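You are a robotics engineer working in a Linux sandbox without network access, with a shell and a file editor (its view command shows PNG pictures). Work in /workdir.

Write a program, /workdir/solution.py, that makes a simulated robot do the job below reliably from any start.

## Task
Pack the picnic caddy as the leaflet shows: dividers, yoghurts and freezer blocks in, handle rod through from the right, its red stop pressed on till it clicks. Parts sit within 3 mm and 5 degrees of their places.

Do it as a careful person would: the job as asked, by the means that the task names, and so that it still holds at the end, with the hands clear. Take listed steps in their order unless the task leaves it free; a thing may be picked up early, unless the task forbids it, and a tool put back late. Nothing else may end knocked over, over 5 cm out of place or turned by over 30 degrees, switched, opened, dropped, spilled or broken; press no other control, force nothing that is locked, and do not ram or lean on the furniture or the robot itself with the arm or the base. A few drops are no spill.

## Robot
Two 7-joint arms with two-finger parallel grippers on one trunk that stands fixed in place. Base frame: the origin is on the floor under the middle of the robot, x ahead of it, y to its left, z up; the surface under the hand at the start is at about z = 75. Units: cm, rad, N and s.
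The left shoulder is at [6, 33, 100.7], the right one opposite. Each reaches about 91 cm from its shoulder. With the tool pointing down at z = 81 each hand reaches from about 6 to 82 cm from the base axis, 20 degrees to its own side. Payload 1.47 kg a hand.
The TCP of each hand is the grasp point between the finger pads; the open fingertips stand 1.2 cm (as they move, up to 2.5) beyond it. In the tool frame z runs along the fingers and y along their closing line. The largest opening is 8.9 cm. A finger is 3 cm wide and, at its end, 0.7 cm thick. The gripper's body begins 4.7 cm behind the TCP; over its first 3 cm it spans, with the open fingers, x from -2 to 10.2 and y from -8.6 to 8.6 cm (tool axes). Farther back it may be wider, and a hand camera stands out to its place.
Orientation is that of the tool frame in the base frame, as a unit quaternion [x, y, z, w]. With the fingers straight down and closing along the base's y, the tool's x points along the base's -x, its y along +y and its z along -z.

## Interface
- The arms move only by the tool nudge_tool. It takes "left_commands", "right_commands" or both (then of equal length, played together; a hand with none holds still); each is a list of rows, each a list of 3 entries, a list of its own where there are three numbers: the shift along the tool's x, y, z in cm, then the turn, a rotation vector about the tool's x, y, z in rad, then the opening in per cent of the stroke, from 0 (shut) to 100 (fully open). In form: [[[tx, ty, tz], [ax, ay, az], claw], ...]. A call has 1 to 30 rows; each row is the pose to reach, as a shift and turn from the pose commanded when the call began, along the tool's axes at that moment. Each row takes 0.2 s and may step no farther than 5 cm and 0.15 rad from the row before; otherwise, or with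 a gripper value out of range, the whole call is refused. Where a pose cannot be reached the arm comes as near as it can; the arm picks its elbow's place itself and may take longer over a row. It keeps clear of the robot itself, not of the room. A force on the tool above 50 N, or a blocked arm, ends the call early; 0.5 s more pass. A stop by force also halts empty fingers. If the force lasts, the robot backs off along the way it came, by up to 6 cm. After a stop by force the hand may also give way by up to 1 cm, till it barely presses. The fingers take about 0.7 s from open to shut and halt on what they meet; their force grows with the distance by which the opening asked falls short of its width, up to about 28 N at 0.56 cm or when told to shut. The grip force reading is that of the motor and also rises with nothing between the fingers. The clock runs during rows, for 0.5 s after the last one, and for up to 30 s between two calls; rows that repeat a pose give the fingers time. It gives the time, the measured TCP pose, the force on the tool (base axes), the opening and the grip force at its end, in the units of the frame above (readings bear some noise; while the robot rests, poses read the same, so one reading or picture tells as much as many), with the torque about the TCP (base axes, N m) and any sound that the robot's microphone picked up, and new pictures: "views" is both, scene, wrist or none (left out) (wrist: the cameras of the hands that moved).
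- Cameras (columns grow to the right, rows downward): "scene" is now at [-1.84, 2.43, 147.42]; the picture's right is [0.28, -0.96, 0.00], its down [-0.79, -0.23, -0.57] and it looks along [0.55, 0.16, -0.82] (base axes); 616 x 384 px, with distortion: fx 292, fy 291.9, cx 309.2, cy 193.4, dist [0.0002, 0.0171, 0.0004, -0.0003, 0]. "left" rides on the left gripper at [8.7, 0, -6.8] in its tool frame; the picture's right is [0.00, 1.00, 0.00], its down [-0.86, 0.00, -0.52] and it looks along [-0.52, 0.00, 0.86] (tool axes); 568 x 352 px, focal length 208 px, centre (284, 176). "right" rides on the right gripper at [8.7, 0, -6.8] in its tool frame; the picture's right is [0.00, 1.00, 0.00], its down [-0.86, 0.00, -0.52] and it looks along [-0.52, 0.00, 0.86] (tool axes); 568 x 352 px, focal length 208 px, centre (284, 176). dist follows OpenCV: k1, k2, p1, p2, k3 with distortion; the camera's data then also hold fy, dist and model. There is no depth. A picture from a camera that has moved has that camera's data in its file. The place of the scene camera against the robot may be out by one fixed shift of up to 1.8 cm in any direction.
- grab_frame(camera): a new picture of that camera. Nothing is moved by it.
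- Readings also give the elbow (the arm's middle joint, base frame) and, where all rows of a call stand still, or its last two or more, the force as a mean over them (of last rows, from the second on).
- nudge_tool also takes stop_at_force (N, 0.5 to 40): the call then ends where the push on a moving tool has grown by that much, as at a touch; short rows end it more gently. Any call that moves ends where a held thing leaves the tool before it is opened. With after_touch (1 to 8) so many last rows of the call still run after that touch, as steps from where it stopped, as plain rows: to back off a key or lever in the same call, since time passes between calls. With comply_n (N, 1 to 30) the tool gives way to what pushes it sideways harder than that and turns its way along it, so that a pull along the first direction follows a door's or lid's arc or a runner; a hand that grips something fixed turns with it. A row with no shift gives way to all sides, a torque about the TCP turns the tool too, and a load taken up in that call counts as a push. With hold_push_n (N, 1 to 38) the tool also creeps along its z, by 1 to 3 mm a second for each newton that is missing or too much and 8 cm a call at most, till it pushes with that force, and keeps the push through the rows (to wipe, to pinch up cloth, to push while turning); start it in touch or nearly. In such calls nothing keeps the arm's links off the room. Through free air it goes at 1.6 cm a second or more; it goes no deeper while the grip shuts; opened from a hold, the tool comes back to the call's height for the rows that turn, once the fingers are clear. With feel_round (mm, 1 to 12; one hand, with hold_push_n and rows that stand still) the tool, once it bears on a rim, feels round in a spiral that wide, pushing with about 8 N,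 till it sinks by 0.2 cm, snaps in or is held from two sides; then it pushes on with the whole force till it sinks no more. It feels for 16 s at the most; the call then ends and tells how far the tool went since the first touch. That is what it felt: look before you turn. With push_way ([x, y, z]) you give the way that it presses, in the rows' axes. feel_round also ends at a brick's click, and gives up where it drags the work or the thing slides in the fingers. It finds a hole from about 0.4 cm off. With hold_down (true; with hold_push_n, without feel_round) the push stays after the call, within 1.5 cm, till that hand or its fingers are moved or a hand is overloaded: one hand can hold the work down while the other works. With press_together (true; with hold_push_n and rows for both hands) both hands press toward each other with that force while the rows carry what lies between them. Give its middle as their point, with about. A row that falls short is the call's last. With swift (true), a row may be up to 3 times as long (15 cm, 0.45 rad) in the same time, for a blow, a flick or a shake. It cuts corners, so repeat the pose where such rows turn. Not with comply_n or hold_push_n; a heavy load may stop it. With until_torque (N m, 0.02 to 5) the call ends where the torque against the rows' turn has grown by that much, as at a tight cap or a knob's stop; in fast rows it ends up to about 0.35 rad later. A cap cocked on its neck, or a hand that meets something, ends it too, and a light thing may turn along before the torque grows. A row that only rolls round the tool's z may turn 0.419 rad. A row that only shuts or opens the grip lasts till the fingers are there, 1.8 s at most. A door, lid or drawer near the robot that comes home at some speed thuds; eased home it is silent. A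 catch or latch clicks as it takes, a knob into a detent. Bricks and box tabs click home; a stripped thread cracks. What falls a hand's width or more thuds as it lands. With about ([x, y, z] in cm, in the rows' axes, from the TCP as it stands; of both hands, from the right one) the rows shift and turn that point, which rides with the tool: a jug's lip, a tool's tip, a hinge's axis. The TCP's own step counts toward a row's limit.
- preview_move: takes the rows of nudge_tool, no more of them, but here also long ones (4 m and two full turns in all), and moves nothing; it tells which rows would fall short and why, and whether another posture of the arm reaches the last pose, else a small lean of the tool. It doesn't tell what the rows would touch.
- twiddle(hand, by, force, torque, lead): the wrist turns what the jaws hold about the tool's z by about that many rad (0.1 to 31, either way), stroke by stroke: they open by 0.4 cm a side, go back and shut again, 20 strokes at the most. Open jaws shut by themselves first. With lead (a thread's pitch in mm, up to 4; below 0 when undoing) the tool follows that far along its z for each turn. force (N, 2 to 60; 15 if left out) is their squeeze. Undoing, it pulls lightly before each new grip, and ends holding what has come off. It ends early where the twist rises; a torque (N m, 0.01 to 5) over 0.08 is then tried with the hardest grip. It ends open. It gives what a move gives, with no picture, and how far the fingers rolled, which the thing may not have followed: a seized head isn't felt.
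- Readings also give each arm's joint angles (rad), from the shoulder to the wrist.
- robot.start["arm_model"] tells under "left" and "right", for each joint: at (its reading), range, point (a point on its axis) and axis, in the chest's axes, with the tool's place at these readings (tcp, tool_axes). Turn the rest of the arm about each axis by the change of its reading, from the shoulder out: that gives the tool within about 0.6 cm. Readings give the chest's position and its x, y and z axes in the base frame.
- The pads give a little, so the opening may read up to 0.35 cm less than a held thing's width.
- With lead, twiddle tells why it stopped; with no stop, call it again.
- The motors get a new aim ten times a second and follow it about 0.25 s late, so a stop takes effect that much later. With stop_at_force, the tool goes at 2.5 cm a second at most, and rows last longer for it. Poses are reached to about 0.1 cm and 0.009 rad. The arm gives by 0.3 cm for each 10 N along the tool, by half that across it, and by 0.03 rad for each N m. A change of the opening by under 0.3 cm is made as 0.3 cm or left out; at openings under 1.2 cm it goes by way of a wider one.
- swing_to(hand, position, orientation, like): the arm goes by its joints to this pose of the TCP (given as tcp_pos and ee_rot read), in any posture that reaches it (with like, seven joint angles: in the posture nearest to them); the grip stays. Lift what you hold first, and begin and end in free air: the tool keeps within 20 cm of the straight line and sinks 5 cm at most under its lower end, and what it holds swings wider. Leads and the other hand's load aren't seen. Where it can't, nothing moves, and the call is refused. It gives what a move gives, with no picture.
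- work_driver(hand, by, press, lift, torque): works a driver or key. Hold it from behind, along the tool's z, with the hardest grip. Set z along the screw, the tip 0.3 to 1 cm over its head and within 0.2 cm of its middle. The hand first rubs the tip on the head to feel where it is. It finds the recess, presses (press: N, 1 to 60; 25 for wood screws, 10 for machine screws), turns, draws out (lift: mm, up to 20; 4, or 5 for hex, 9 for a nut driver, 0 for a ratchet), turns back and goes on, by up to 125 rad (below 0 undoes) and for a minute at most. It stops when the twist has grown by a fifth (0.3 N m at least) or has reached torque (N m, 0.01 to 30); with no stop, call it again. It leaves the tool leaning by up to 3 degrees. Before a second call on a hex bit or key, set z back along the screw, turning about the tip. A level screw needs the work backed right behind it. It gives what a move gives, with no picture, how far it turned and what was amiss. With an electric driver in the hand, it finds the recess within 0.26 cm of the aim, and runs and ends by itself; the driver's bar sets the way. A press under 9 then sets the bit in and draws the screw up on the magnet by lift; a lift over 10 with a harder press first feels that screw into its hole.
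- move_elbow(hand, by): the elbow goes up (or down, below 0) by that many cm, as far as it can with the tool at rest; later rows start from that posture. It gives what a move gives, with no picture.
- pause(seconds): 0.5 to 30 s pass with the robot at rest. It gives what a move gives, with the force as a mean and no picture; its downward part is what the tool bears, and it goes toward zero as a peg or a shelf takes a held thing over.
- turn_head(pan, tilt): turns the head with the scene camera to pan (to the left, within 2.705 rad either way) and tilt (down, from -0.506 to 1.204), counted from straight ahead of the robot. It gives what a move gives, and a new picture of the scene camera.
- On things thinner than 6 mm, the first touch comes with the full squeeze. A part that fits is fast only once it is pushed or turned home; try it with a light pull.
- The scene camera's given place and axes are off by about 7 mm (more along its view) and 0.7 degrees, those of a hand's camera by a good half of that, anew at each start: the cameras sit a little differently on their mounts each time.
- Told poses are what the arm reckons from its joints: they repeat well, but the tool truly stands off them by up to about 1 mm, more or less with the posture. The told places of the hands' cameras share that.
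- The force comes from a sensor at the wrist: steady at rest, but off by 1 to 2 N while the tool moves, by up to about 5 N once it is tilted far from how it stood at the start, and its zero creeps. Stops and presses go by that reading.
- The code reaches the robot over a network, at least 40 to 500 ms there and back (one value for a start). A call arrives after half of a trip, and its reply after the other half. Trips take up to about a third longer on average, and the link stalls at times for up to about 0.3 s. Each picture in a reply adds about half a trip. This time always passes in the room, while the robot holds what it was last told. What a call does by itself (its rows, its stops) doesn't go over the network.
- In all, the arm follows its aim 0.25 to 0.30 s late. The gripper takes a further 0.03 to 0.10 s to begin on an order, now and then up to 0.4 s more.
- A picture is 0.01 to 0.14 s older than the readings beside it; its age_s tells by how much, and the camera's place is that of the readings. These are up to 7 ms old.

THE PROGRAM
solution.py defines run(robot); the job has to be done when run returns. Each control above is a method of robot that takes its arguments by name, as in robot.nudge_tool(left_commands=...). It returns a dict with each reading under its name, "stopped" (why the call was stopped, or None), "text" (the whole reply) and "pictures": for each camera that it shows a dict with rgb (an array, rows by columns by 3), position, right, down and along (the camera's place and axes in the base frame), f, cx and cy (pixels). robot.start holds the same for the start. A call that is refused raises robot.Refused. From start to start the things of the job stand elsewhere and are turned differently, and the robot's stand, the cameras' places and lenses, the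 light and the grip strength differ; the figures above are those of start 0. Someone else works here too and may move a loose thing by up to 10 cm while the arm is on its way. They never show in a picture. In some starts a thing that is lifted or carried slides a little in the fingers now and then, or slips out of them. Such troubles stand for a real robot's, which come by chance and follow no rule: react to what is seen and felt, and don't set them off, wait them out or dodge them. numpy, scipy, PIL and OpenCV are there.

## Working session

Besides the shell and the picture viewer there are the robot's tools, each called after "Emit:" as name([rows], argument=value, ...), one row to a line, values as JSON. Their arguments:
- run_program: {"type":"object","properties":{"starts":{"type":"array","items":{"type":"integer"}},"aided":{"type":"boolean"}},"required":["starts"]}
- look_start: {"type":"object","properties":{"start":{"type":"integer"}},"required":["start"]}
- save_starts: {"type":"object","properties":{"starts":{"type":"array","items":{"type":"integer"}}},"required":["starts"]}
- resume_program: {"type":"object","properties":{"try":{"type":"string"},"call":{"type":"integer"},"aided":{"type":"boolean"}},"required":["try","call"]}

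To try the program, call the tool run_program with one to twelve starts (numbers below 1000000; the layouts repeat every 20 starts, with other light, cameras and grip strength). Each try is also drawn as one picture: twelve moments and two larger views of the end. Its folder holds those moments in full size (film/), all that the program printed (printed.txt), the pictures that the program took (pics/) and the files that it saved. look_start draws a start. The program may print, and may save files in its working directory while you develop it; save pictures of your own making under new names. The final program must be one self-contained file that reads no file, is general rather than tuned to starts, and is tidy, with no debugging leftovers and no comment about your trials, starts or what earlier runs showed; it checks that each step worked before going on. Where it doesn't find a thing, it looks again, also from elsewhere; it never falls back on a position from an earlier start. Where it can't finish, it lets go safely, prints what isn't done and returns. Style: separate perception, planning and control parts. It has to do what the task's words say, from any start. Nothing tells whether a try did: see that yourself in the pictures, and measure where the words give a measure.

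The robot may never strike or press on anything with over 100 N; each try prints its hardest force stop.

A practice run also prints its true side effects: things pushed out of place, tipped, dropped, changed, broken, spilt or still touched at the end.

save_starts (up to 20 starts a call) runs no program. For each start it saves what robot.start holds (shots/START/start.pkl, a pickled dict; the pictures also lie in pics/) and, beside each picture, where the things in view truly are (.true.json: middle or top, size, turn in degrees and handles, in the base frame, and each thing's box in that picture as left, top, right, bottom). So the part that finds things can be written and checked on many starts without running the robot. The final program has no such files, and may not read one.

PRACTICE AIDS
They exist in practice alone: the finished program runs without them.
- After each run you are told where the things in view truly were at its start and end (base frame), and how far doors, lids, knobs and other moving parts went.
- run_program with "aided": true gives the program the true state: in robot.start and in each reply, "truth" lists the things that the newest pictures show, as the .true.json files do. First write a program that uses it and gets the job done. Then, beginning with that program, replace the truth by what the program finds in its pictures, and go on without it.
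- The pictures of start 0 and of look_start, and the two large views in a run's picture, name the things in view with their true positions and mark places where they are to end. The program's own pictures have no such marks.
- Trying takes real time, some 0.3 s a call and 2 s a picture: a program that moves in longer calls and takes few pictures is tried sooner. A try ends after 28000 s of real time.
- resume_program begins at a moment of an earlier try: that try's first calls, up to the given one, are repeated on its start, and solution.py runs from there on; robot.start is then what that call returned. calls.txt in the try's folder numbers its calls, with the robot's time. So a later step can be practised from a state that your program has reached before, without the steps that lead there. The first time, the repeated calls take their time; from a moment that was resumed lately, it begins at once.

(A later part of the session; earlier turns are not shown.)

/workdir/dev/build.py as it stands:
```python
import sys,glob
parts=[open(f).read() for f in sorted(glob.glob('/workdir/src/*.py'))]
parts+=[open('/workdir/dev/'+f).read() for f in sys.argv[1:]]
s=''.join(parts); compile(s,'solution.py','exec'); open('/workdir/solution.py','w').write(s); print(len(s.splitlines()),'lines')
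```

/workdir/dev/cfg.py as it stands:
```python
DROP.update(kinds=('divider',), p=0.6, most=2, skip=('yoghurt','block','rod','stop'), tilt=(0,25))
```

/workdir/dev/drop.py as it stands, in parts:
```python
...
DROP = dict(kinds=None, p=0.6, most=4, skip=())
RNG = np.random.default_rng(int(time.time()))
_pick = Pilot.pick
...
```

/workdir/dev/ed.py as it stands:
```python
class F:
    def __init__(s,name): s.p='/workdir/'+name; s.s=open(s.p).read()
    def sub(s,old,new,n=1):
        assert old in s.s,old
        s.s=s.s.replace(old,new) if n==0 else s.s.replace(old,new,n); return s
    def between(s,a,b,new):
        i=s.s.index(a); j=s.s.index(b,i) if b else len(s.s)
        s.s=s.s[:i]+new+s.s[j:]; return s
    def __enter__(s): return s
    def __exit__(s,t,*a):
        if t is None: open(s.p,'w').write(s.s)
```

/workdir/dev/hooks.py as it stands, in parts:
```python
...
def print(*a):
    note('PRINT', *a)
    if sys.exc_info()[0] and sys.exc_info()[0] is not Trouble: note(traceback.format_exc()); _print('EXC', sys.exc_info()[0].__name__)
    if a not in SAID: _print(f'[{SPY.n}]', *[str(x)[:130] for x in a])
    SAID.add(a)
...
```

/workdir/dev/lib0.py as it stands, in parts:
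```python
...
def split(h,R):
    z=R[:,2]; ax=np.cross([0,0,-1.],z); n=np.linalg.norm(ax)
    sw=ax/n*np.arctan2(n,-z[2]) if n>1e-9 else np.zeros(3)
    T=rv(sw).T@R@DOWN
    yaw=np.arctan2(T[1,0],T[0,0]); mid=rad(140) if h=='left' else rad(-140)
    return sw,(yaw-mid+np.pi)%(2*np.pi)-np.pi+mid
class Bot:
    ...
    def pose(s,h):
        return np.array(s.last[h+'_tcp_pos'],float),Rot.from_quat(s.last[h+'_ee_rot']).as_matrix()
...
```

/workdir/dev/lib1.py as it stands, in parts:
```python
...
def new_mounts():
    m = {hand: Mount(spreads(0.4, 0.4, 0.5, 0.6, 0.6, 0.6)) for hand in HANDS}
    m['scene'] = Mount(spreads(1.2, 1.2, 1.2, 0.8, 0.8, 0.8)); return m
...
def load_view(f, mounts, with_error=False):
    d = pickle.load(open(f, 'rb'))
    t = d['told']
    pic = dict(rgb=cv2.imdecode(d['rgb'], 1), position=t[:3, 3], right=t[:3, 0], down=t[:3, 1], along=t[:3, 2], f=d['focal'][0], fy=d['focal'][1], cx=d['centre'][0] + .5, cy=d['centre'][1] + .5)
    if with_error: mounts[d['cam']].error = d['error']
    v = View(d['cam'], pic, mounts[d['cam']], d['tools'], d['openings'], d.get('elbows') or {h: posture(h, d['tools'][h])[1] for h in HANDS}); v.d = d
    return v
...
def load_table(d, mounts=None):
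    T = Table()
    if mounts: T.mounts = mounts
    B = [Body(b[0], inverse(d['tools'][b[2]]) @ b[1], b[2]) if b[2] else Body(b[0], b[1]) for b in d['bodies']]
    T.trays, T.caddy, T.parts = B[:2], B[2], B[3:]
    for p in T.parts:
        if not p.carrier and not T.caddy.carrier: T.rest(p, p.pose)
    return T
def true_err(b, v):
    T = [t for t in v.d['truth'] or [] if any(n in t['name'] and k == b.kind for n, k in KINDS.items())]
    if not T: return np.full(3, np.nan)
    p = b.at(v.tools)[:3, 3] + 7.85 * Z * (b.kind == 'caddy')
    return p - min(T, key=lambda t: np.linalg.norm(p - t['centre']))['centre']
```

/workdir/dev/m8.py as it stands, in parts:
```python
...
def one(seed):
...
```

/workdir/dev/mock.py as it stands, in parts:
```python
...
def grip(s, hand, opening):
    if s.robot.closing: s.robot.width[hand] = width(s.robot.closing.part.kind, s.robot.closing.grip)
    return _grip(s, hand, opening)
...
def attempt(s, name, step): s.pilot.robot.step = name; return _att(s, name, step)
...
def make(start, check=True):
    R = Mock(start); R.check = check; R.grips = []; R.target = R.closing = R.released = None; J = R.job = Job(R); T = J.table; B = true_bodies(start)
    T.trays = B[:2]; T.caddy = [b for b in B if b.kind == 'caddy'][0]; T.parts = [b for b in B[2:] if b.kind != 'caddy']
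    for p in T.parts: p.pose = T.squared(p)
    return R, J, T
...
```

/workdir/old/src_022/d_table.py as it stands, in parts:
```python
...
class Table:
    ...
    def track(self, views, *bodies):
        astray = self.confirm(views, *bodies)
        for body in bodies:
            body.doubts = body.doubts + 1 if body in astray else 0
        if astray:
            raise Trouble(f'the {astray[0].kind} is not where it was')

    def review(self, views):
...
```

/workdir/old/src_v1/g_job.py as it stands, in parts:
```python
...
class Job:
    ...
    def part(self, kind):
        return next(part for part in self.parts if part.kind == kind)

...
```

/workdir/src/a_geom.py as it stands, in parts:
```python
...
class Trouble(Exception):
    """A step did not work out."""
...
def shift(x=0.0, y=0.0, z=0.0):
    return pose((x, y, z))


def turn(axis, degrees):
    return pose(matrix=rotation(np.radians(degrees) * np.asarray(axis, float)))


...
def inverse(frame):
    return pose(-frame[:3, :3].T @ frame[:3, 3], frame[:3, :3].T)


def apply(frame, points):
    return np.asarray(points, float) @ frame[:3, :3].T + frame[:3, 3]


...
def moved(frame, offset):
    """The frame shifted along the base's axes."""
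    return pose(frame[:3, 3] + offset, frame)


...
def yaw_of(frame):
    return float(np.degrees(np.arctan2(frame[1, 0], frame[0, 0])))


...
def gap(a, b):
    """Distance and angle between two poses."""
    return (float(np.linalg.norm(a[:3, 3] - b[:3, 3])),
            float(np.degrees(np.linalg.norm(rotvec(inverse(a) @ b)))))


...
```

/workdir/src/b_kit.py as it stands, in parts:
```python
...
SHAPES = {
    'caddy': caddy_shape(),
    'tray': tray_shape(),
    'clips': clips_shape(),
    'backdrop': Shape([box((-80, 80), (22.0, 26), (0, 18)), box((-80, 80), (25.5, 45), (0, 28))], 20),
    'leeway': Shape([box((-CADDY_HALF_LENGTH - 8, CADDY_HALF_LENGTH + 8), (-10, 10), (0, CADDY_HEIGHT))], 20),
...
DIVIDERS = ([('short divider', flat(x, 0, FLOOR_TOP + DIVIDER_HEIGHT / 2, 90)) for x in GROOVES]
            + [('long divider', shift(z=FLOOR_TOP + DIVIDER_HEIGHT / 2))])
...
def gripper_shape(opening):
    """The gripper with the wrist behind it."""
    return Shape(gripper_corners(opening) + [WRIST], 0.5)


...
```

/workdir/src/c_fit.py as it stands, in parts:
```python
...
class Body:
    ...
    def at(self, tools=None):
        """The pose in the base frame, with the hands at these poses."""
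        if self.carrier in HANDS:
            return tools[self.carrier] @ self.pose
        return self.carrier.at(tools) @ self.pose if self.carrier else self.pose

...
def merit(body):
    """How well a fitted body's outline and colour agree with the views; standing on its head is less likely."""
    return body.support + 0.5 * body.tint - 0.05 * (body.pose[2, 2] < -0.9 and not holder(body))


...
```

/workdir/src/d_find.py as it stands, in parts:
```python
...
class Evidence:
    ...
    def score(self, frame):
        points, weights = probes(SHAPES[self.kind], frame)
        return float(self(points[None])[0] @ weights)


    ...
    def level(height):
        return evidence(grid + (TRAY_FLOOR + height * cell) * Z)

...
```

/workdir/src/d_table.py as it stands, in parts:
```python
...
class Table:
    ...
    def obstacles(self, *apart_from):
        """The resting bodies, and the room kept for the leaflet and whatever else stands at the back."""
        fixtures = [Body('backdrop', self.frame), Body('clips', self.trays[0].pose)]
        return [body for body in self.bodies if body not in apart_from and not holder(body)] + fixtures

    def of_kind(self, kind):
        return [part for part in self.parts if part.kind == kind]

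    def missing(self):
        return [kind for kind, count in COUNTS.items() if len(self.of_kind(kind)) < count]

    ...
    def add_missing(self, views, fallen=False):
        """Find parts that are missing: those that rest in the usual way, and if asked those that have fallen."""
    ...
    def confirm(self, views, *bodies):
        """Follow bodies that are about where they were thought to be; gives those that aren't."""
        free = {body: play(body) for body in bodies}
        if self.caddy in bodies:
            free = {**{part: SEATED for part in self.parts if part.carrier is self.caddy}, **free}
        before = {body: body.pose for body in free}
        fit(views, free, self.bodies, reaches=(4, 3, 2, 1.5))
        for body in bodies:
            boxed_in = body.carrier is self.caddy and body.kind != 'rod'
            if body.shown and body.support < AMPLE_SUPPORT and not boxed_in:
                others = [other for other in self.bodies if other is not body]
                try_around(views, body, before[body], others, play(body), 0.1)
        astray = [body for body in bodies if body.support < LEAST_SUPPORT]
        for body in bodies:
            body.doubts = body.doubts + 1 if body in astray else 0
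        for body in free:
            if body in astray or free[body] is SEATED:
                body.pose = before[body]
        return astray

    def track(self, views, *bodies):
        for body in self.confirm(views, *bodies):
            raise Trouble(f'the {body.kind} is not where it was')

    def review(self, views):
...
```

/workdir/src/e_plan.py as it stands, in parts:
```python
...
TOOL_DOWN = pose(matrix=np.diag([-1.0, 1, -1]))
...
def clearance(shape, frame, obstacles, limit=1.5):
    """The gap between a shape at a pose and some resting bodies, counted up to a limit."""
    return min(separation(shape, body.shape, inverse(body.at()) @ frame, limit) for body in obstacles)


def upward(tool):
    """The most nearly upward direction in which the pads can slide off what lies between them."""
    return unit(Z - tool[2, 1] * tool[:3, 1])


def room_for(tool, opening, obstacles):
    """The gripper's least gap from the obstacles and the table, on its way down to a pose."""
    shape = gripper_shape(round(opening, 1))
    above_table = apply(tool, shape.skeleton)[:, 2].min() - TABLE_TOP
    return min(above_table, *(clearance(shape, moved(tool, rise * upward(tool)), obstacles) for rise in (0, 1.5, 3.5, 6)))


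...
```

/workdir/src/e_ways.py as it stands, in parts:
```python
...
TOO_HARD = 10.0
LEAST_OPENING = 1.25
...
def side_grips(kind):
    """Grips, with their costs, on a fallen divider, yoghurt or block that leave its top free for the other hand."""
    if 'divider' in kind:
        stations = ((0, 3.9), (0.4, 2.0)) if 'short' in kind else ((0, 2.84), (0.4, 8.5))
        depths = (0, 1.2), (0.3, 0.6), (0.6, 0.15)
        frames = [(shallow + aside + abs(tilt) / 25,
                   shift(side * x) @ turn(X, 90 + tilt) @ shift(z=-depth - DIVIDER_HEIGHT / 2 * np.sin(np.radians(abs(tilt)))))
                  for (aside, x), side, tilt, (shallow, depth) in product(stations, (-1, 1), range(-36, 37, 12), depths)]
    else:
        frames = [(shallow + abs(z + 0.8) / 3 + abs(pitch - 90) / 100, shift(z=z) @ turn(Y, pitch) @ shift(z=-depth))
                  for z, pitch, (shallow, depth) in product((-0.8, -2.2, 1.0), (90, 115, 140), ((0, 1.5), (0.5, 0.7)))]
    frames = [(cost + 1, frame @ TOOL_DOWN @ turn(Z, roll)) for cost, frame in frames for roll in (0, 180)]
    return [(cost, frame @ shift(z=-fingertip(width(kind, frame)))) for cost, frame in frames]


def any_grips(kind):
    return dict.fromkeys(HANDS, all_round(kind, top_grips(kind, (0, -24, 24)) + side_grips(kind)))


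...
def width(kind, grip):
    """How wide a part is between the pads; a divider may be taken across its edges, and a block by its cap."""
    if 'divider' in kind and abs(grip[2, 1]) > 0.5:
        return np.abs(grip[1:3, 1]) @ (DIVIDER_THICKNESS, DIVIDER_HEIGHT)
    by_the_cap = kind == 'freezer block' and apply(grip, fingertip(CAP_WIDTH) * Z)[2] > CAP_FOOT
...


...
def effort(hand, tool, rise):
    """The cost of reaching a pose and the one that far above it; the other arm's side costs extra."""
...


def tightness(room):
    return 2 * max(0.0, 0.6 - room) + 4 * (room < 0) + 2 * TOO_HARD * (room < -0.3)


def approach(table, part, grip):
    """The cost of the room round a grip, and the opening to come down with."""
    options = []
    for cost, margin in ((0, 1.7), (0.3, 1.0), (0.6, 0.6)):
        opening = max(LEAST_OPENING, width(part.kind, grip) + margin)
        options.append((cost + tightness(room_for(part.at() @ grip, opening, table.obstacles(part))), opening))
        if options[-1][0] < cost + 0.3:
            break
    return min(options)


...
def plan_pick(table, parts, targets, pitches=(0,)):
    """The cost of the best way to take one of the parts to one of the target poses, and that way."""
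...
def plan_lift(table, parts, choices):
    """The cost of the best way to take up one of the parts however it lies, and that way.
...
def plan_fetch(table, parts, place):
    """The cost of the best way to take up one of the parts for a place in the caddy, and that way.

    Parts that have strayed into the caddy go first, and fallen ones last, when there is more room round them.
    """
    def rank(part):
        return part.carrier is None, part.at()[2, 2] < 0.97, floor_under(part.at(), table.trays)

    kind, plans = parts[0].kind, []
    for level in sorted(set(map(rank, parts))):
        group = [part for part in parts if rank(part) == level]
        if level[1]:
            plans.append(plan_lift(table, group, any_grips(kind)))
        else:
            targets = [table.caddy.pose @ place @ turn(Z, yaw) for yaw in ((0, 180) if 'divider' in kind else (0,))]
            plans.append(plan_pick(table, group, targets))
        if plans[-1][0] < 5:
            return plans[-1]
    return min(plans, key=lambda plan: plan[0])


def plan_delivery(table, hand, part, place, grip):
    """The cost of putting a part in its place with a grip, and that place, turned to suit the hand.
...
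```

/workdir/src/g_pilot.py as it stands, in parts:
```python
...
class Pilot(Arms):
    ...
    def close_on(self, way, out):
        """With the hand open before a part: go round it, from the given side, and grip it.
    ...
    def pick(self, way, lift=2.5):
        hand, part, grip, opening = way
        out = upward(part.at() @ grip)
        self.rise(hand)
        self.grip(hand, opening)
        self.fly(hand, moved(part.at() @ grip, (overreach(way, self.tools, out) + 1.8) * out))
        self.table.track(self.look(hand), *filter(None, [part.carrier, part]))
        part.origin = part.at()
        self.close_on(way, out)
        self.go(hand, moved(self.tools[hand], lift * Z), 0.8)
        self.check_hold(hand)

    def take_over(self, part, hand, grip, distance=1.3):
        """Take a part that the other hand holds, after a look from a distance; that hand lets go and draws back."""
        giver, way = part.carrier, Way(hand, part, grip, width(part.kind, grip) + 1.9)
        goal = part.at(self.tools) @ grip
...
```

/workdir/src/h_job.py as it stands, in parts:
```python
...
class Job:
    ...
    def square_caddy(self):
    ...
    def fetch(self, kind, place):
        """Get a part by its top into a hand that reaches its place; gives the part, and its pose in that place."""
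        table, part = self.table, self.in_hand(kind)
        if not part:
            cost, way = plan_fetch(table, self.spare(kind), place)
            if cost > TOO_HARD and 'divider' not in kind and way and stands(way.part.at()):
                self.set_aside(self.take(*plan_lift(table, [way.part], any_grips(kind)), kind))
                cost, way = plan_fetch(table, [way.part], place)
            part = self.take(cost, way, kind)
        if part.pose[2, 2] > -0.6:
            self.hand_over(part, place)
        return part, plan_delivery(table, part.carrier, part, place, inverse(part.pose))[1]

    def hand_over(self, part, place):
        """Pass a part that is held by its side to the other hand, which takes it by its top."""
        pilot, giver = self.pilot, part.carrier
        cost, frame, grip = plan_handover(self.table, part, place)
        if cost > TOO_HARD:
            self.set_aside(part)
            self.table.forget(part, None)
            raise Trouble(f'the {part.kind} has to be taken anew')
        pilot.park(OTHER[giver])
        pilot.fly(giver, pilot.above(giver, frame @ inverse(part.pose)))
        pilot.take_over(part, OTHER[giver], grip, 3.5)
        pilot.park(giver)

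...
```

```bash
cd /workdir && cat > /tmp/e4.py <<'EOF'
import sys; sys.path.insert(0,'dev')
from ed import F
with F('src/d_table.py') as f:
    f.sub("""        for body in bodies:
            body.doubts = body.doubts + 1 if body in astray else 0
""","""        for body in set(bodies) - set(astray):
            body.doubts = 0
""")
    f.sub("""        for body in self.confirm(views, *bodies):
            raise Trouble(f'the {body.kind} is not where it was')
""","""        astray = self.confirm(views, *bodies)
        for body in astray:
            body.doubts += 1
        if astray:
            raise Trouble(f'the {astray[0].kind} is not where it was')
""")
with F('src/g_pilot.py') as f:
    f.sub("""        part.origin = part.at()
        self.close_on(way, out)
""","""        part.origin = part.at()
        try:
            self.close_on(way, out)
        except Trouble:
            part.doubts += 1
            self.table.failed_grips.append(part.origin @ grip)
            raise
""")
with F('src/e_ways.py') as f:
    f.sub("""    options = []
    for cost, margin in ((0, 1.7), (0.3, 1.0), (0.6, 0.6)):
        opening = max(LEAST_OPENING, width(part.kind, grip) + margin)
        options.append((cost + tightness(room_for(part.at() @ grip, opening, table.obstacles(part))), opening))
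        if options[-1][0] < cost + 0.3:
            break
    return min(options)
""","""    tool, shut, options = part.at() @ grip, width(part.kind, grip), []
    for cost, margin in ((0, 1.7), (0.3, 1.0), (0.6, 0.6)):
        opening = max(LEAST_OPENING, shut + margin)
        options.append((cost + tightness(room_for(tool, opening, table.obstacles(part))), opening))
        if options[-1][0] < cost + 0.3:
            break
    cost, opening = min(options)
    others = [other for other in table.obstacles(part) if other in table.parts and other.carrier is None]
    trapped = others and clearance(gripper_shape(round(shut, 1)), tool, others) < -0.1
    tried = sum(gap(tool, failed)[0] < 1.2 and np.abs((tool * failed)[:3, :3].sum(0)).min() > 0.97
                for failed in table.failed_grips)
    return cost + 2 * TOO_HARD * bool(trapped) + 1.5 * tried, opening
""")
    f.sub('''"""The cost of the room round a grip, and the opening to come down with."""''',
          '''"""The cost of the room round a grip, and the opening to come down with.

    Nothing else may get between the fingers, and a grip that has failed costs more.
    """''')
    f.sub("""    frames = [(cost + 1, frame @ TOOL_DOWN""","""    frames = [(cost + 1, frame @ TOOL_DOWN""")
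    f.sub("""                  for (aside, x), side, tilt, (shallow, depth) in product(stations, (-1, 1), range(-36, 37, 12), depths)]
""","""                  for (aside, x), side, tilt, (shallow, depth) in product(stations, (-1, 1), range(-36, 37, 12), depths)]
        frames += [(1, shift(side * (SHAPES[kind].high[0] - inset), 0, 1.2) @ turn(Y, side * tilt) @ shift(z=-0.8))
                   for side, tilt, inset in product((-1, 1), (25, 45), (0.6, 1.5))]
""")
    f.sub("Grips, with their costs, on a fallen divider, yoghurt or block that leave its top free for the other hand.",
          "Grips, with their costs, on a divider, yoghurt or block that leave its top free for the other hand.")
    f.sub("""        if level[1]:
            plans.append(plan_lift(table, group, any_grips(kind)))
        else:
            targets = [table.caddy.pose @ place @ turn(Z, yaw) for yaw in ((0, 180) if 'divider' in kind else (0,))]
            plans.append(plan_pick(table, group, targets))
        if plans[-1][0] < 5:
            return plans[-1]
    return min(plans, key=lambda plan: plan[0])
""","""        if not level[1]:
            targets = [table.caddy.pose @ place @ turn(Z, yaw) for yaw in ((0, 180) if 'divider' in kind else (0,))]
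            plans.append(plan_pick(table, group, targets))
        if level[1] or 'divider' in kind and plans[-1][0] > 5:
            plans.append(plan_lift(table, group, any_grips(kind)))
        if plans[-1][0] < 5:
            break
    return min(plans, key=lambda plan: plan[0])
""")
with F('src/h_job.py') as f:
    f.sub("""        if part.pose[2, 2] > -0.6:
            self.hand_over(part, place)
        return part, plan_delivery(table, part.carrier, part, place, inverse(part.pose))[1]
""","""        if part.pose[2, 2] > -0.6 or plan_delivery(table, part.carrier, part, place, inverse(part.pose))[0] > 2 * TOO_HARD:
            self.hand_over(part, place)
        return part, plan_delivery(table, part.carrier, part, place, inverse(part.pose))[1]
""")
    f.sub("Pass a part that is held by its side to the other hand, which takes it by its top.","Pass a part that can't go in as it is held to the other hand, which takes it by its top.")
EOF
python /tmp/e4.py; cat dev/k5.py dev/m8.py; sed -n 8,60p dev/lib1.py
```

```text
exec(open('/workdir/dev/lib1.py').read())
run, kind = sys.argv[1], sys.argv[2]; ns = sys.argv[3:]
M = new_mounts()
V = [load_view(f'/workdir/runs/{run}/v{int(n):04d}.pkl', M, True) for n in ns]
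for v in V: v.mount.gains = v.d['gains']
T = load_table(V[-1].d, M)
print(T.missing())
_bf = best_fit
def best_fit(kind, frame, views, known, spread):
    bodies = [Body(kind, variant) for variant in variants(kind, frame)]
    near = sorted(views, key=lambda view: -fame(view, bodies[0]))[:4]
    print('seed', frame[:3, 3], frame[:3, 2])
    for body in bodies:
        fit(near, {body: spread}, known, reaches=(8, 5, 3, 2)); a = body.support
        if not stands(body.pose): fit(near, {body: PROPPED}, known)
        print('    ', body.pose[:3, 3], body.pose[:3, 2], 's %.2f %.2f tint %.2f' % (a, body.support, body.tint), [true_err(body, v) for v in V if not np.isnan(true_err(body, v)[0])][-1])
    return _bf(kind, frame, views, known, spread)
n = len(T.parts)
T.add_missing(V); print('usual', [(p.kind, p.pose[:3, 3], p.support) for p in T.parts[n:]])
T.add_missing(V, True); print([(p.kind, p.pose[:3, 3], p.pose[:3, 2], p.support) for p in T.parts[n:]])
# fallen-part scenarios in the kinematic mock
exec(open('/workdir/dev/mock.py').read().split("if __name__")[0])
_ph=plan_handover; H=[]
def plan_handover(*a):
    r=_ph(*a); H.append(round(float(r[0]),1)); return r
_pf=plan_fetch
def plan_fetch(*a):
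    r=_pf(*a); H.append(round(float(r[0]),1)); return r
import builtins
def print_(*a): H.append(str(a[0])[-60:])
def one(seed):
    global print
    rng=np.random.default_rng(seed); start=seed%20
    R,J,T=make(start); T.known=True; J.square_caddy()
    kind=['grape yoghurt','freezer block','short divider','orange yoghurt','long divider','grape yoghurt','short divider'][seed%7]
    todo=DIVIDERS+ITEMS; idx=[i for i,(k,_) in enumerate(todo) if k==kind]; n=int(rng.choice(idx))
    for k,pl in todo[:n]:
        p=T.spare(k)[0]; p.pose,p.carrier=pl,T.caddy
    part=T.spare(kind)[0]; home=part.pose
    for i in range(300):
        fr=at_rest(part.shape,turn(Z,yaw_of(home)+rng.normal(0,25) if 'div' in kind else rng.uniform(0,360))@turn(X if 'div' in kind else Y,90*rng.choice([-1,1])))
        fr=grounded(moved(fr,[*(home[:2,3]+rng.normal(0,4+i/30,2)),75]),T.trays)
        if clearance(part.shape,moved(fr,0.1*Z),T.obstacles(part))>0.05 and (inverse(T.frame)@fr)[1,3]>-11: break
    part.pose=fr; H.clear(); R.worst={}; R.grips=[]; t0=time.time(); print=print_
    J.search=lambda: None
    T.forget=lambda p,t: (setattr(p,'pose',grounded(moved(at_rest(p.shape,turn(Z,yaw_of(p.pose))@turn(X,90*np.sign(p.pose[2,1])) if 'div' in p.kind else pose(matrix=p.pose)),[*p.pose[:2,3],75]),T.trays)))
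    try:
        ok=True
        for k,pl in todo[n:idx[-1]+1]:
            ok&=J.attempt(k,partial(J.put_divider if 'div' in k else J.put_item,k,pl))
    except Exception: ok=traceback.format_exc()[-300:]
    print=builtins.print
    return ' '.join(map(str,[seed,kind[:6],ok,list(dict.fromkeys(H)),*[f'{k} {v[0]:.2f},' for k,v in R.worst.items()],round(time.time()-t0),*R.grips[:6]]))
if __name__=='__main__':
    import multiprocessing as mp
    with mp.Pool(2) as p:
        for r in p.imap(one,eval(sys.argv[1])): print(r,flush=True)
    L = [t for t in T if 'long div' in t['name']][0]; I = [t for t in T if 'sealed' in t['name'] or 'freezer' in t['name']]
    B = [Body('tray', flat(*L['centre'][:2], 75, L['yaw']) @ shift(y=-8)), Body('tray', flat(*np.mean([t['centre'][:2] for t in I], 0), 75, I[0]['yaw']))]
    for t in T:
        k = [v for n, v in KINDS.items() if n in t['name']]
        if k:
            c = list(t['centre'])
            if k[0] == 'caddy': c[2] = 75
            B.append(Body(k[0], flat(*c, t['yaw']) if k[0] != 'rod' else flat(*c, L['yaw']) @ turn(Y, 90)))
    return B
def new_mounts():
    m = {hand: Mount(spreads(0.4, 0.4, 0.5, 0.6, 0.6, 0.6)) for hand in HANDS}
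    m['scene'] = Mount(spreads(1.2, 1.2, 1.2, 0.8, 0.8, 0.8)); return m
def start_views(s, mounts):
    st = pickle.load(open(f'/workdir/shots/{s}/start.pkl', 'rb'))
    class R: start = st
    a = Arms(R)
    return [View(c, st['pictures'][c], mounts[c], a.tools, a.openings, a.elbows) for c in ('scene', 'left', 'right')], a
def load_view(f, mounts, with_error=False):
    d = pickle.load(open(f, 'rb'))
    t = d['told']
    pic = dict(rgb=cv2.imdecode(d['rgb'], 1), position=t[:3, 3], right=t[:3, 0], down=t[:3, 1], along=t[:3, 2], f=d['focal'][0], fy=d['focal'][1], cx=d['centre'][0] + .5, cy=d['centre'][1] + .5)
    if with_error: mounts[d['cam']].error = d['error']
    v = View(d['cam'], pic, mounts[d['cam']], d['tools'], d['openings'], d.get('elbows') or {h: posture(h, d['tools'][h])[1] for h in HANDS}); v.d = d
    return v
def labels(view, bodies, step=2):
    """ray cast: index of body per sampled pixel, and the hit point in the body's frame"""
    px = np.stack(np.meshgrid(np.arange(0, view.size[0], step), np.arange(0, view.size[1], step)), -1)
    rays = view.rays(px.reshape(-1, 2)); eye = view.camera[:3, 3]
    best = np.full(len(rays), 1e9); lab = np.full(len(rays), -1); hit = np.zeros((len(rays), 3))
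    for i, (sol, fr) in enumerate([(b.shape, b.at(view.tools)) for b in bodies] + view.arms):
        back = inverse(fr); e = apply(back, eye); r = rays @ back[:3, :3].T
        idx = np.nonzero(sol.may_block(e, e + 200 * r))[0]
        if not len(idx): continue
        rate = (r[idx].astype('f4') @ sol.normals).reshape(len(idx), *sol.planes.shape[:2]); rate[rate == 0] = 1e-9
        cr = -(sol.planes[..., :3] @ e + sol.planes[..., 3]) / rate
        en = np.where(rate < 0, cr, 0).max(2); lv = np.where(rate > 0, cr, 1e9).min(2)
        t = np.where(lv > en, en, 1e9).min(1); w = t < best[idx]
        best[idx[w]] = t[w]; lab[idx[w]] = i if i < len(bodies) else -2; hit[idx[w]] = e + r[idx[w]] * t[w, None]
    return lab.reshape(px.shape[:2]), hit.reshape(*px.shape[:2], 3), px
def draw(view, bodies, s=2):
    im = cv2.resize(view.rgb[..., ::-1], None, fx=s, fy=s, interpolation=cv2.INTER_CUBIC).copy()
    for b in bodies:
        t = Trace(view, b, [o for o in bodies if o is not b])
        if len(t.points):
            for p in t.place()[1]: cv2.circle(im, tuple(np.round(((p + .5) * s - .5) * 8).astype(int)), 6, (0, 255, 0), -1, cv2.LINE_AA, 3)
    return im if view.name == 'scene' else im[::-1, ::-1]
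def load_table(d, mounts=None):
    T = Table()
    if mounts: T.mounts = mounts
    B = [Body(b[0], inverse(d['tools'][b[2]]) @ b[1], b[2]) if b[2] else Body(b[0], b[1]) for b in d['bodies']]
    T.trays, T.caddy, T.parts = B[:2], B[2], B[3:]
    for p in T.parts:
        if not p.carrier and not T.caddy.carrier: T.rest(p, p.pose)
```

```bash
cd /workdir && export OMP_NUM_THREADS=1 OPENBLAS_NUM_THREADS=1; cat > dev/k8.py <<'EOF'
# search on logged circle views: k8.py run n n n n
exec(open('/workdir/dev/lib1.py').read())
run = sys.argv[1]; ns = sys.argv[2:]
M = new_mounts()
V = [load_view(f'/workdir/runs/{run}/v{int(n):04d}.pkl', M, True) for n in ns]
for v in V: v.mount.gains = v.d['gains']
T = load_table(V[-1].d, M)
print(T.missing()); _c = choose
def choose(ev, bodies, known, count, least):
    for b in bodies: print('   ', least, b.pose[:3, 3], b.pose[:3, 2], 's %.2f total %.2f' % (b.support, merit(b) + ev.score(b.pose)), [true_err(b, v) for v in V if not np.isnan(true_err(b, v)[0])][-1])
    return _c(ev, bodies, known, count, least)
n = len(T.parts); t0 = time.time()
T.add_missing(V, True); print([(p.kind, p.pose[:3, 3], p.pose[:3, 2], p.support) for p in T.parts[n:]], round(time.time() - t0))
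EOF
(python dev/k8.py 024_start53 42 44 46 48 > /tmp/a.txt &  python dev/k8.py 024_start41 43 45 47 49 > /tmp/b.txt; wait); cat /tmp/a.txt /tmp/b.txt
cat > dev/m9.py <<'EOF'
exec(open('/workdir/dev/mock.py').read().split("if __name__")[0])
_ph=plan_handover
def plan_handover(*a):
    r=_ph(*a); print('handover', r[0]); return r
_pf=plan_fetch
def plan_fetch(*a):
    r=_pf(*a); print('fetch', r[0], r[1].grip[:3,3], r[1].grip[:3,2]); return r
for start, along in ((1, 2.7), (13, -3.0), (2, 4)):
    R,J,T=make(start); T.known=True; J.square_caddy()
    a,b,c=T.of_kind('short divider'); a.pose=c.pose@shift(along,0.85,0)
    for k,pl in DIVIDERS[:3]: print(J.attempt(k,partial(J.put_divider,k,pl)))
    print(R.worst, R.grips)
EOF
python dev/m9.py
```

```text
['short divider']
    1.9 [45.67 31.04 77.8 ] [0. 0. 1.] s 0.66 total 1.70 [1.47 0.74 1.2 ]
    1.9 [29.75 -8.39 77.43] [-0.  0.  1.] s 0.24 total 1.10 [-14.45 -38.69   0.83]
    1.9 [47.45  9.72 77.4 ] [0. 0. 1.] s 0.00 total 0.37 [  3.25 -20.58   0.8 ]
    1.25 [45.67 31.04 77.8 ] [0. 0. 1.] s 0.66 total 1.71 [1.47 0.74 1.2 ]
    1.25 [29.75 -8.39 77.43] [-0.  0.  1.] s 0.24 total 1.10 [-14.45 -38.69   0.83]
    1.25 [47.45  9.72 77.4 ] [0. 0. 1.] s 0.00 total 0.36 [  3.25 -20.58   0.8 ]
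    1.25 [44.19 30.27 76.73] [-0.89 -0.42 -0.2 ] s 1.00 total 2.46 [-0.01 -0.03  0.13]
    1.25 [45.71 31.05 77.95] [-0.    0.04  1.  ] s 0.70 total 1.71 [1.51 0.75 1.35]
    1.25 [44.15 30.25 76.77] [-0.87 -0.42 -0.27] s 0.99 total 2.45 [-0.05 -0.05  0.17]
    1.25 [44.81 30.55 77.42] [0.18 0.12 0.98] s 0.71 total 1.73 [0.61 0.25 0.82]
[('short divider', array([44.19, 30.27, 76.73]), array([-0.89, -0.42, -0.2 ]), 0.998305991221426)] 6
['short divider']
    1.9 [37.37 57.71 77.81] [-0.  0.  1.] s 0.75 total 1.15 [-0.13  0.51  0.01]
    1.9 [56.8  61.01 77.41] [ 0. -0.  1.] s 0.34 total 0.91 [17.9   1.01 -0.69]
    1.9 [40.32 21.58 77.4 ] [-0. -0.  1.] s 0.63 total 1.15 [ -2.18 -20.82  -0.4 ]
    1.25 [37.37 57.71 77.81] [-0.  0.  1.] s 0.75 total 1.15 [-0.13  0.51  0.01]
    1.25 [56.8  61.01 77.41] [ 0. -0.  1.] s 0.34 total 0.90 [17.9   1.01 -0.69]
    1.25 [40.32 21.58 77.4 ] [-0. -0.  1.] s 0.63 total 1.16 [ -2.18 -20.82  -0.4 ]
    1.25 [38.16 59.73 77.66] [-0.06  0.02  1.  ] s 0.80 total 1.78 [-0.74 -0.27 -0.44]
    1.25 [36.31 60.03 76.12] [ 1.   -0.01  0.04] s 0.64 total 1.02 [-2.59  0.03 -1.98]
    1.25 [38.89 59.89 78.07] [-0.42 -0.08  0.9 ] s 0.94 total 2.18 [-0.01 -0.11 -0.03]
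    1.25 [59.93 58.6  82.66] [ 0.68 -0.21  0.7 ] s 0.58 total 1.24 [21.03 -1.4   4.56]
[('short divider', array([38.89, 59.89, 78.07]), array([-0.42, -0.08,  0.9 ]), 0.9369289412960707)] 7
fetch 0.7040052775017652 [0.   0.   1.81] [ 0.  0. -1.]
True
fetch 2.9736451904822836 [ 5.82 -0.    2.75] [-0.42  0.   -0.91]
handover 1.3461160252866446
True
fetch 0.7040052775017634 [0.   0.   1.81] [ 0.  0. -1.]
True
{'gap': (1.72, 'short divider'), '-strain': (-1.54, 'short divider'), 'room': (0.3, 'short divider'), 'hands': (1.4, 'short divider')} ['sL', 'sL', 'sR*4', 'sL']
fetch 0.7040052775017634 [0.   0.   1.81] [ 0.  0. -1.]
True
fetch 2.5259118410091883 [-5.82  0.    2.75] [ 0.42  0.   -0.91]
handover 0.9913545457642602
True
fetch 0.7040052775017618 [0.   0.   1.81] [ 0.  0. -1.]
True
{'gap': (1.72, 'short divider'), '-strain': (-0.78, 'short divider'), 'room': (0.3, 'short divider'), 'hands': (1.4, 'short divider')} ['sL', 'sL', 'sR*5', 'sL']
fetch 0.7040052775017634 [0.   0.   1.81] [ 0.  0. -1.]
True
fetch 2.4226182617406993 [ 5.82 -0.    2.75] [-0.42  0.   -0.91]
handover 1.1396151650226263
True
fetch 0.7040052775017617 [0.   0.   1.81] [ 0.  0. -1.]
True
{'gap': (1.72, 'short divider'), '-strain': (-0.66, 'short divider'), 'room': (0.3, 'short divider'), 'hands': (1.4, 'short divider')} ['sL', 'sL', 'sR*3', 'sL']
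```

```bash
cd /workdir && export OMP_NUM_THREADS=1 OPENBLAS_NUM_THREADS=1; timeout 560 python dev/m8.py "range(28)" | cut -c1-170; echo "DROP.update(kinds=('divider',), p=0.7, most=2, skip=('yoghurt','block','rod','stop'), tilt=(0,20))" > dev/cfg.py; sed -i 's/RNG = np.random.default_rng(int(time.time()))/RNG = np.random.default_rng()/' dev/drop.py; python dev/build.py hooks.py drop.py cfg.py
```

```text
0 grape  True [1.5, 0.2] gap 0.28, -strain -0.00, room 0.98, hands 1.10, 6 gR/90 gL*2
1 freeze True [0.3, 1.0, 0.7] gap 0.32, -strain -1.54, room 1.05, hands 1.30, 2 fL fR/90*9 fL*4
2 short  True [2.0, 1.1] gap -0.04, -strain -0.66, room 0.30, hands 1.10, 2 sL*-4 sR*3
3 orange True [1.0, 2.1] gap 0.07, -strain -0.00, room 0.08, hands 1.11, 14 oR/90 oL*1
4 long d True [3.4, 2.0] gap 1.68, -strain -1.64, room -0.14, hands 1.50, 3 lL*14 lR*1
5 grape  True [2.0, 0.4] gap 0.10, -strain -1.12, room 0.59, hands 0.75, 5 gR/90 gL/12*6
6 short  False [0.1, 27.9, 'short divider: there is no way to take the short divider'] gap 8.40, -strain -0.17, room 1.46, hands 1.50, 22 sL
7 grape  True [1.0, 0.7] gap 0.07, -strain -0.89, room 0.63, hands 0.69, 5 gR/90 gL/12*6
8 freeze True [1.8, 0.6] gap 0.32, -strain -0.79, room 1.15, hands 1.30, 1 fR/90*-8 fL*2
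9 short  False [0.1, 27.5, 'short divider: there is no way to take the short divider'] gap 6.89, -strain -1.20, room 1.47, hands 1.50, 21 sL
10 orange True [1.6, 2.1] gap 0.26, -strain -0.00, room 0.08, hands 1.11, 12 oR/90 oL*2
11 long d False [30.2, 'long divider: there is no way to take the long divider'] 17
12 grape  True [0.6, 1.0, 0.2] gap 0.19, -strain -0.38, room 0.42, hands 1.10, 7 gR gR/90 gL*4
13 short  True [2.6, 1.1] gap -0.06, -strain -0.78, room 0.28, hands 1.11, 3 sL*14 sR*5
14 grape  True [0.3, 0.6, 1.7, 1.6] gap -0.65, -strain -1.12, room 0.42, hands 0.10, 12 gL gR gL/90*16 gR*3
15 freeze False [49.2, 'freezer block: there is no way to take the freezer block'] 9
16 short  True [0.2, 3.0, 1.5] gap -0.06, -strain -0.29, room -0.19, hands 0.96, 4 sL sL*15 sR*1
17 orange True [1.9, 2.1] gap 0.26, -strain -0.33, room 0.08, hands 1.11, 13 oR/90 oL*2
18 long d False [28.6, 'long divider: there is no way to take the long divider'] 16
19 grape  True [0.7, 3.3, 0.3] gap 0.17, -strain -0.10, room 0.22, hands 1.10, 9 gR gR/90 gL*3
20 short  True [2.0, 1.2] gap -0.04, -strain -0.12, room 0.30, hands 1.10, 2 sL*-5 sR*2
21 grape  True [0.0, 0.9, 1.5] gap 0.43, -strain -1.54, room 0.42, hands 1.10, 12 gL gL gL/90 gR*4
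22 freeze True [1.5, 0.0] gap 0.72, -strain -0.66, room 0.74, hands 1.50, 1 fR/90 fL*3
23 short  True [0.7, 0.1, 2.0, 1.2] gap -0.04, -strain -0.00, room 0.30, hands 1.10, 4 sL sL sL*6 sR*1
24 orange True [1.6, 1.0, 7.9] gap 0.06, -strain -0.75, room -0.48, hands 0.69, 13 oL oL/90 oR/12*1
25 long d True [7.4, 0.5] gap 1.69, -strain -1.12, room -0.34, hands 1.50, 4 lL*16 lR*6
26 grape  True [1.0, 0.4] gap 0.10, -strain -0.01, room 0.86, hands 0.75, 4 gR/90 gL/12*5
27 short  True [0.7, 0.1, 2.0, 2.6] gap 0.17, -strain -0.89, room 0.30, hands 1.20, 4 sL sL sL*12 sR*6
2511 lines
```

```bash
cd /workdir && export OMP_NUM_THREADS=1 OPENBLAS_NUM_THREADS=1; cat > dev/m10.py <<'EOF'
exec(open('/workdir/dev/m8.py').read().split("if __name__")[0])
_pl=plan_lift
def plan_lift(table, parts, choices):
    r=_pl(table, parts, choices); p=parts[0]
    if r[0]>10:
        loc=inverse(table.frame)@p.pose; tr=inverse(table.trays[0].pose)@p.pose
        builtins.print(p.kind, 'at', p.pose[:3,3], 'table', loc[:3,3], round(yaw_of(loc)), 'tray', tr[:2,3], 'cost', round(r[0],1))
        rows=[]
        for hand in choices:
            for c,g in choices[hand]:
                tool=p.at()@g
                if tool[2,2]<-0.6:
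                    op=width(p.kind,g)+0.6; sh=gripper_shape(round(op,1))
                    cl={b.kind:round(min(clearance(sh,moved(tool,rise*upward(tool)),[b]) for rise in (0,1.5,3.5,6)),2) for b in table.obstacles(p)}
                    cl['table']=round(apply(tool,sh.skeleton)[:,2].min()-75,2); k=min(cl,key=cl.get); e=effort(hand,tool,12)
                    rows.append((e+tightness(cl[k])+c,hand,round(c,1),round(e,1),k,cl[k],g[:3,3].round(1),tool[:3,2].round(2)))
        for row in sorted(rows,key=lambda r:r[0])[:3]: builtins.print('   ',*row)
        raise SystemExit
    return r
for seed in map(int,sys.argv[1:]):
    try: one(seed)
    except SystemExit: pass
EOF
python dev/m10.py 6 9 11 18 15 2>&1 | cut -c1-200
```

```text
Traceback (most recent call last):
  File "/workdir/dev/m10.py", line 1, in <module>
    exec(open('/workdir/dev/m8.py').read().split("if __name__")[0])
    ~~~~^^^^^^^^^^^^^^^^^^^^^^^^^^^^^^^^^^^^^^^^^^^^^^^^^^^^^^^^^^^
  File "<string>", line 2
    exec(open('/workdir/dev/mock.py').read().split("
                                                   ^
SyntaxError: unterminated string literal (detected at line 2)
```

```bash
cd /workdir && export OMP_NUM_THREADS=1 OPENBLAS_NUM_THREADS=1; sed -i '1s/.*/exec(open("\/workdir\/dev\/m8.py").read().rsplit("if __name__",1)[0])/' dev/m10.py; python dev/m10.py 6 9 11 18 15 2>&1 | cut -c1-200
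```

```text
short divider at [41.4   9.91 75.25] table [-10.31  -1.49   0.25] -8 tray [21.2  -0.56] cost 27.9
    27.42 left 1.6 0.0 caddy -0.31 [ 3.9 -2.2  0. ] [ 0.  0. -1.]
    27.42 left 1.6 0.0 caddy -0.31 [ 3.9 -2.2  0. ] [ 0.  0. -1.]
    27.42 right 1.6 0.0 caddy -0.31 [ 3.9 -2.2  0. ] [ 0.  0. -1.]
short divider at [40.37 45.02 75.65] table [-25.4   -3.27   0.65] 7 tray [ 4.68 -3.31] cost 27.5
    27.22 left 1.0 0.0 rod -0.51 [-3.9  1.1  0. ] [-0.  0. -1.]
    27.22 left 1.0 0.0 rod -0.51 [-3.9  1.1  0. ] [-0.  0. -1.]
    27.28 left 1.0 0.0 clips -0.54 [3.9 1.1 0. ] [-0.  0. -1.]
long divider at [61.7  47.86 75.25] table [-24.68  18.53   0.25] 2 tray [ 9.3  18.18] cost 30.2
    30.16 left 1.0 0.0 backdrop -1.98 [-2.8  1.1  0. ] [-0.  0. -1.]
    30.16 left 1.0 0.0 backdrop -1.98 [-2.8  1.1  0. ] [-0.  0. -1.]
    30.2 left 1.0 0.0 backdrop -2.0 [2.8 1.1 0. ] [-0.  0. -1.]
long divider at [64.74 50.34 75.25] table [-34.04  16.01   0.25] -2 tray [-2.75 15.91] cost 28.6
    28.04 left 1.0 0.0 backdrop -0.92 [2.8 1.1 0. ] [ 0.  0. -1.]
    28.04 left 1.0 0.0 backdrop -0.92 [2.8 1.1 0. ] [ 0.  0. -1.]
    28.32 left 1.4 0.0 table -0.86 [8.5 1.1 0. ] [ 0.  0. -1.]
freezer block at [ 52.02 -28.14  77.57] table [39.73 -2.56  2.57] -65 tray [71.26 -4.37] cost 49.2
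    29.16 right 1.5 0.0 orange yoghurt -1.23 [-1.7  0.  -0.8] [-0.  0. -1.]
    29.726666666666667 right 2.0 0.0 orange yoghurt -1.28 [-1.7  0.  -2.2] [-0.  0. -1.]
    29.76 right 2.1 0.0 orange yoghurt -1.23 [-1.7  0.   1. ] [-0.  0. -1.]
```

```bash
cd /workdir && python - <<'EOF'
import sys; sys.path.insert(0,'dev')
from ed import F
with F('src/e_ways.py') as f:
    f.sub("4 * (room < 0) + 2 * TOO_HARD * (room < -0.3)","4 * (room < 0) + 6 * (room < -0.3) + 2 * TOO_HARD * (room < -0.6)")
EOF
python dev/build.py hooks.py drop.py cfg.py
```

```text
2511 lines
```

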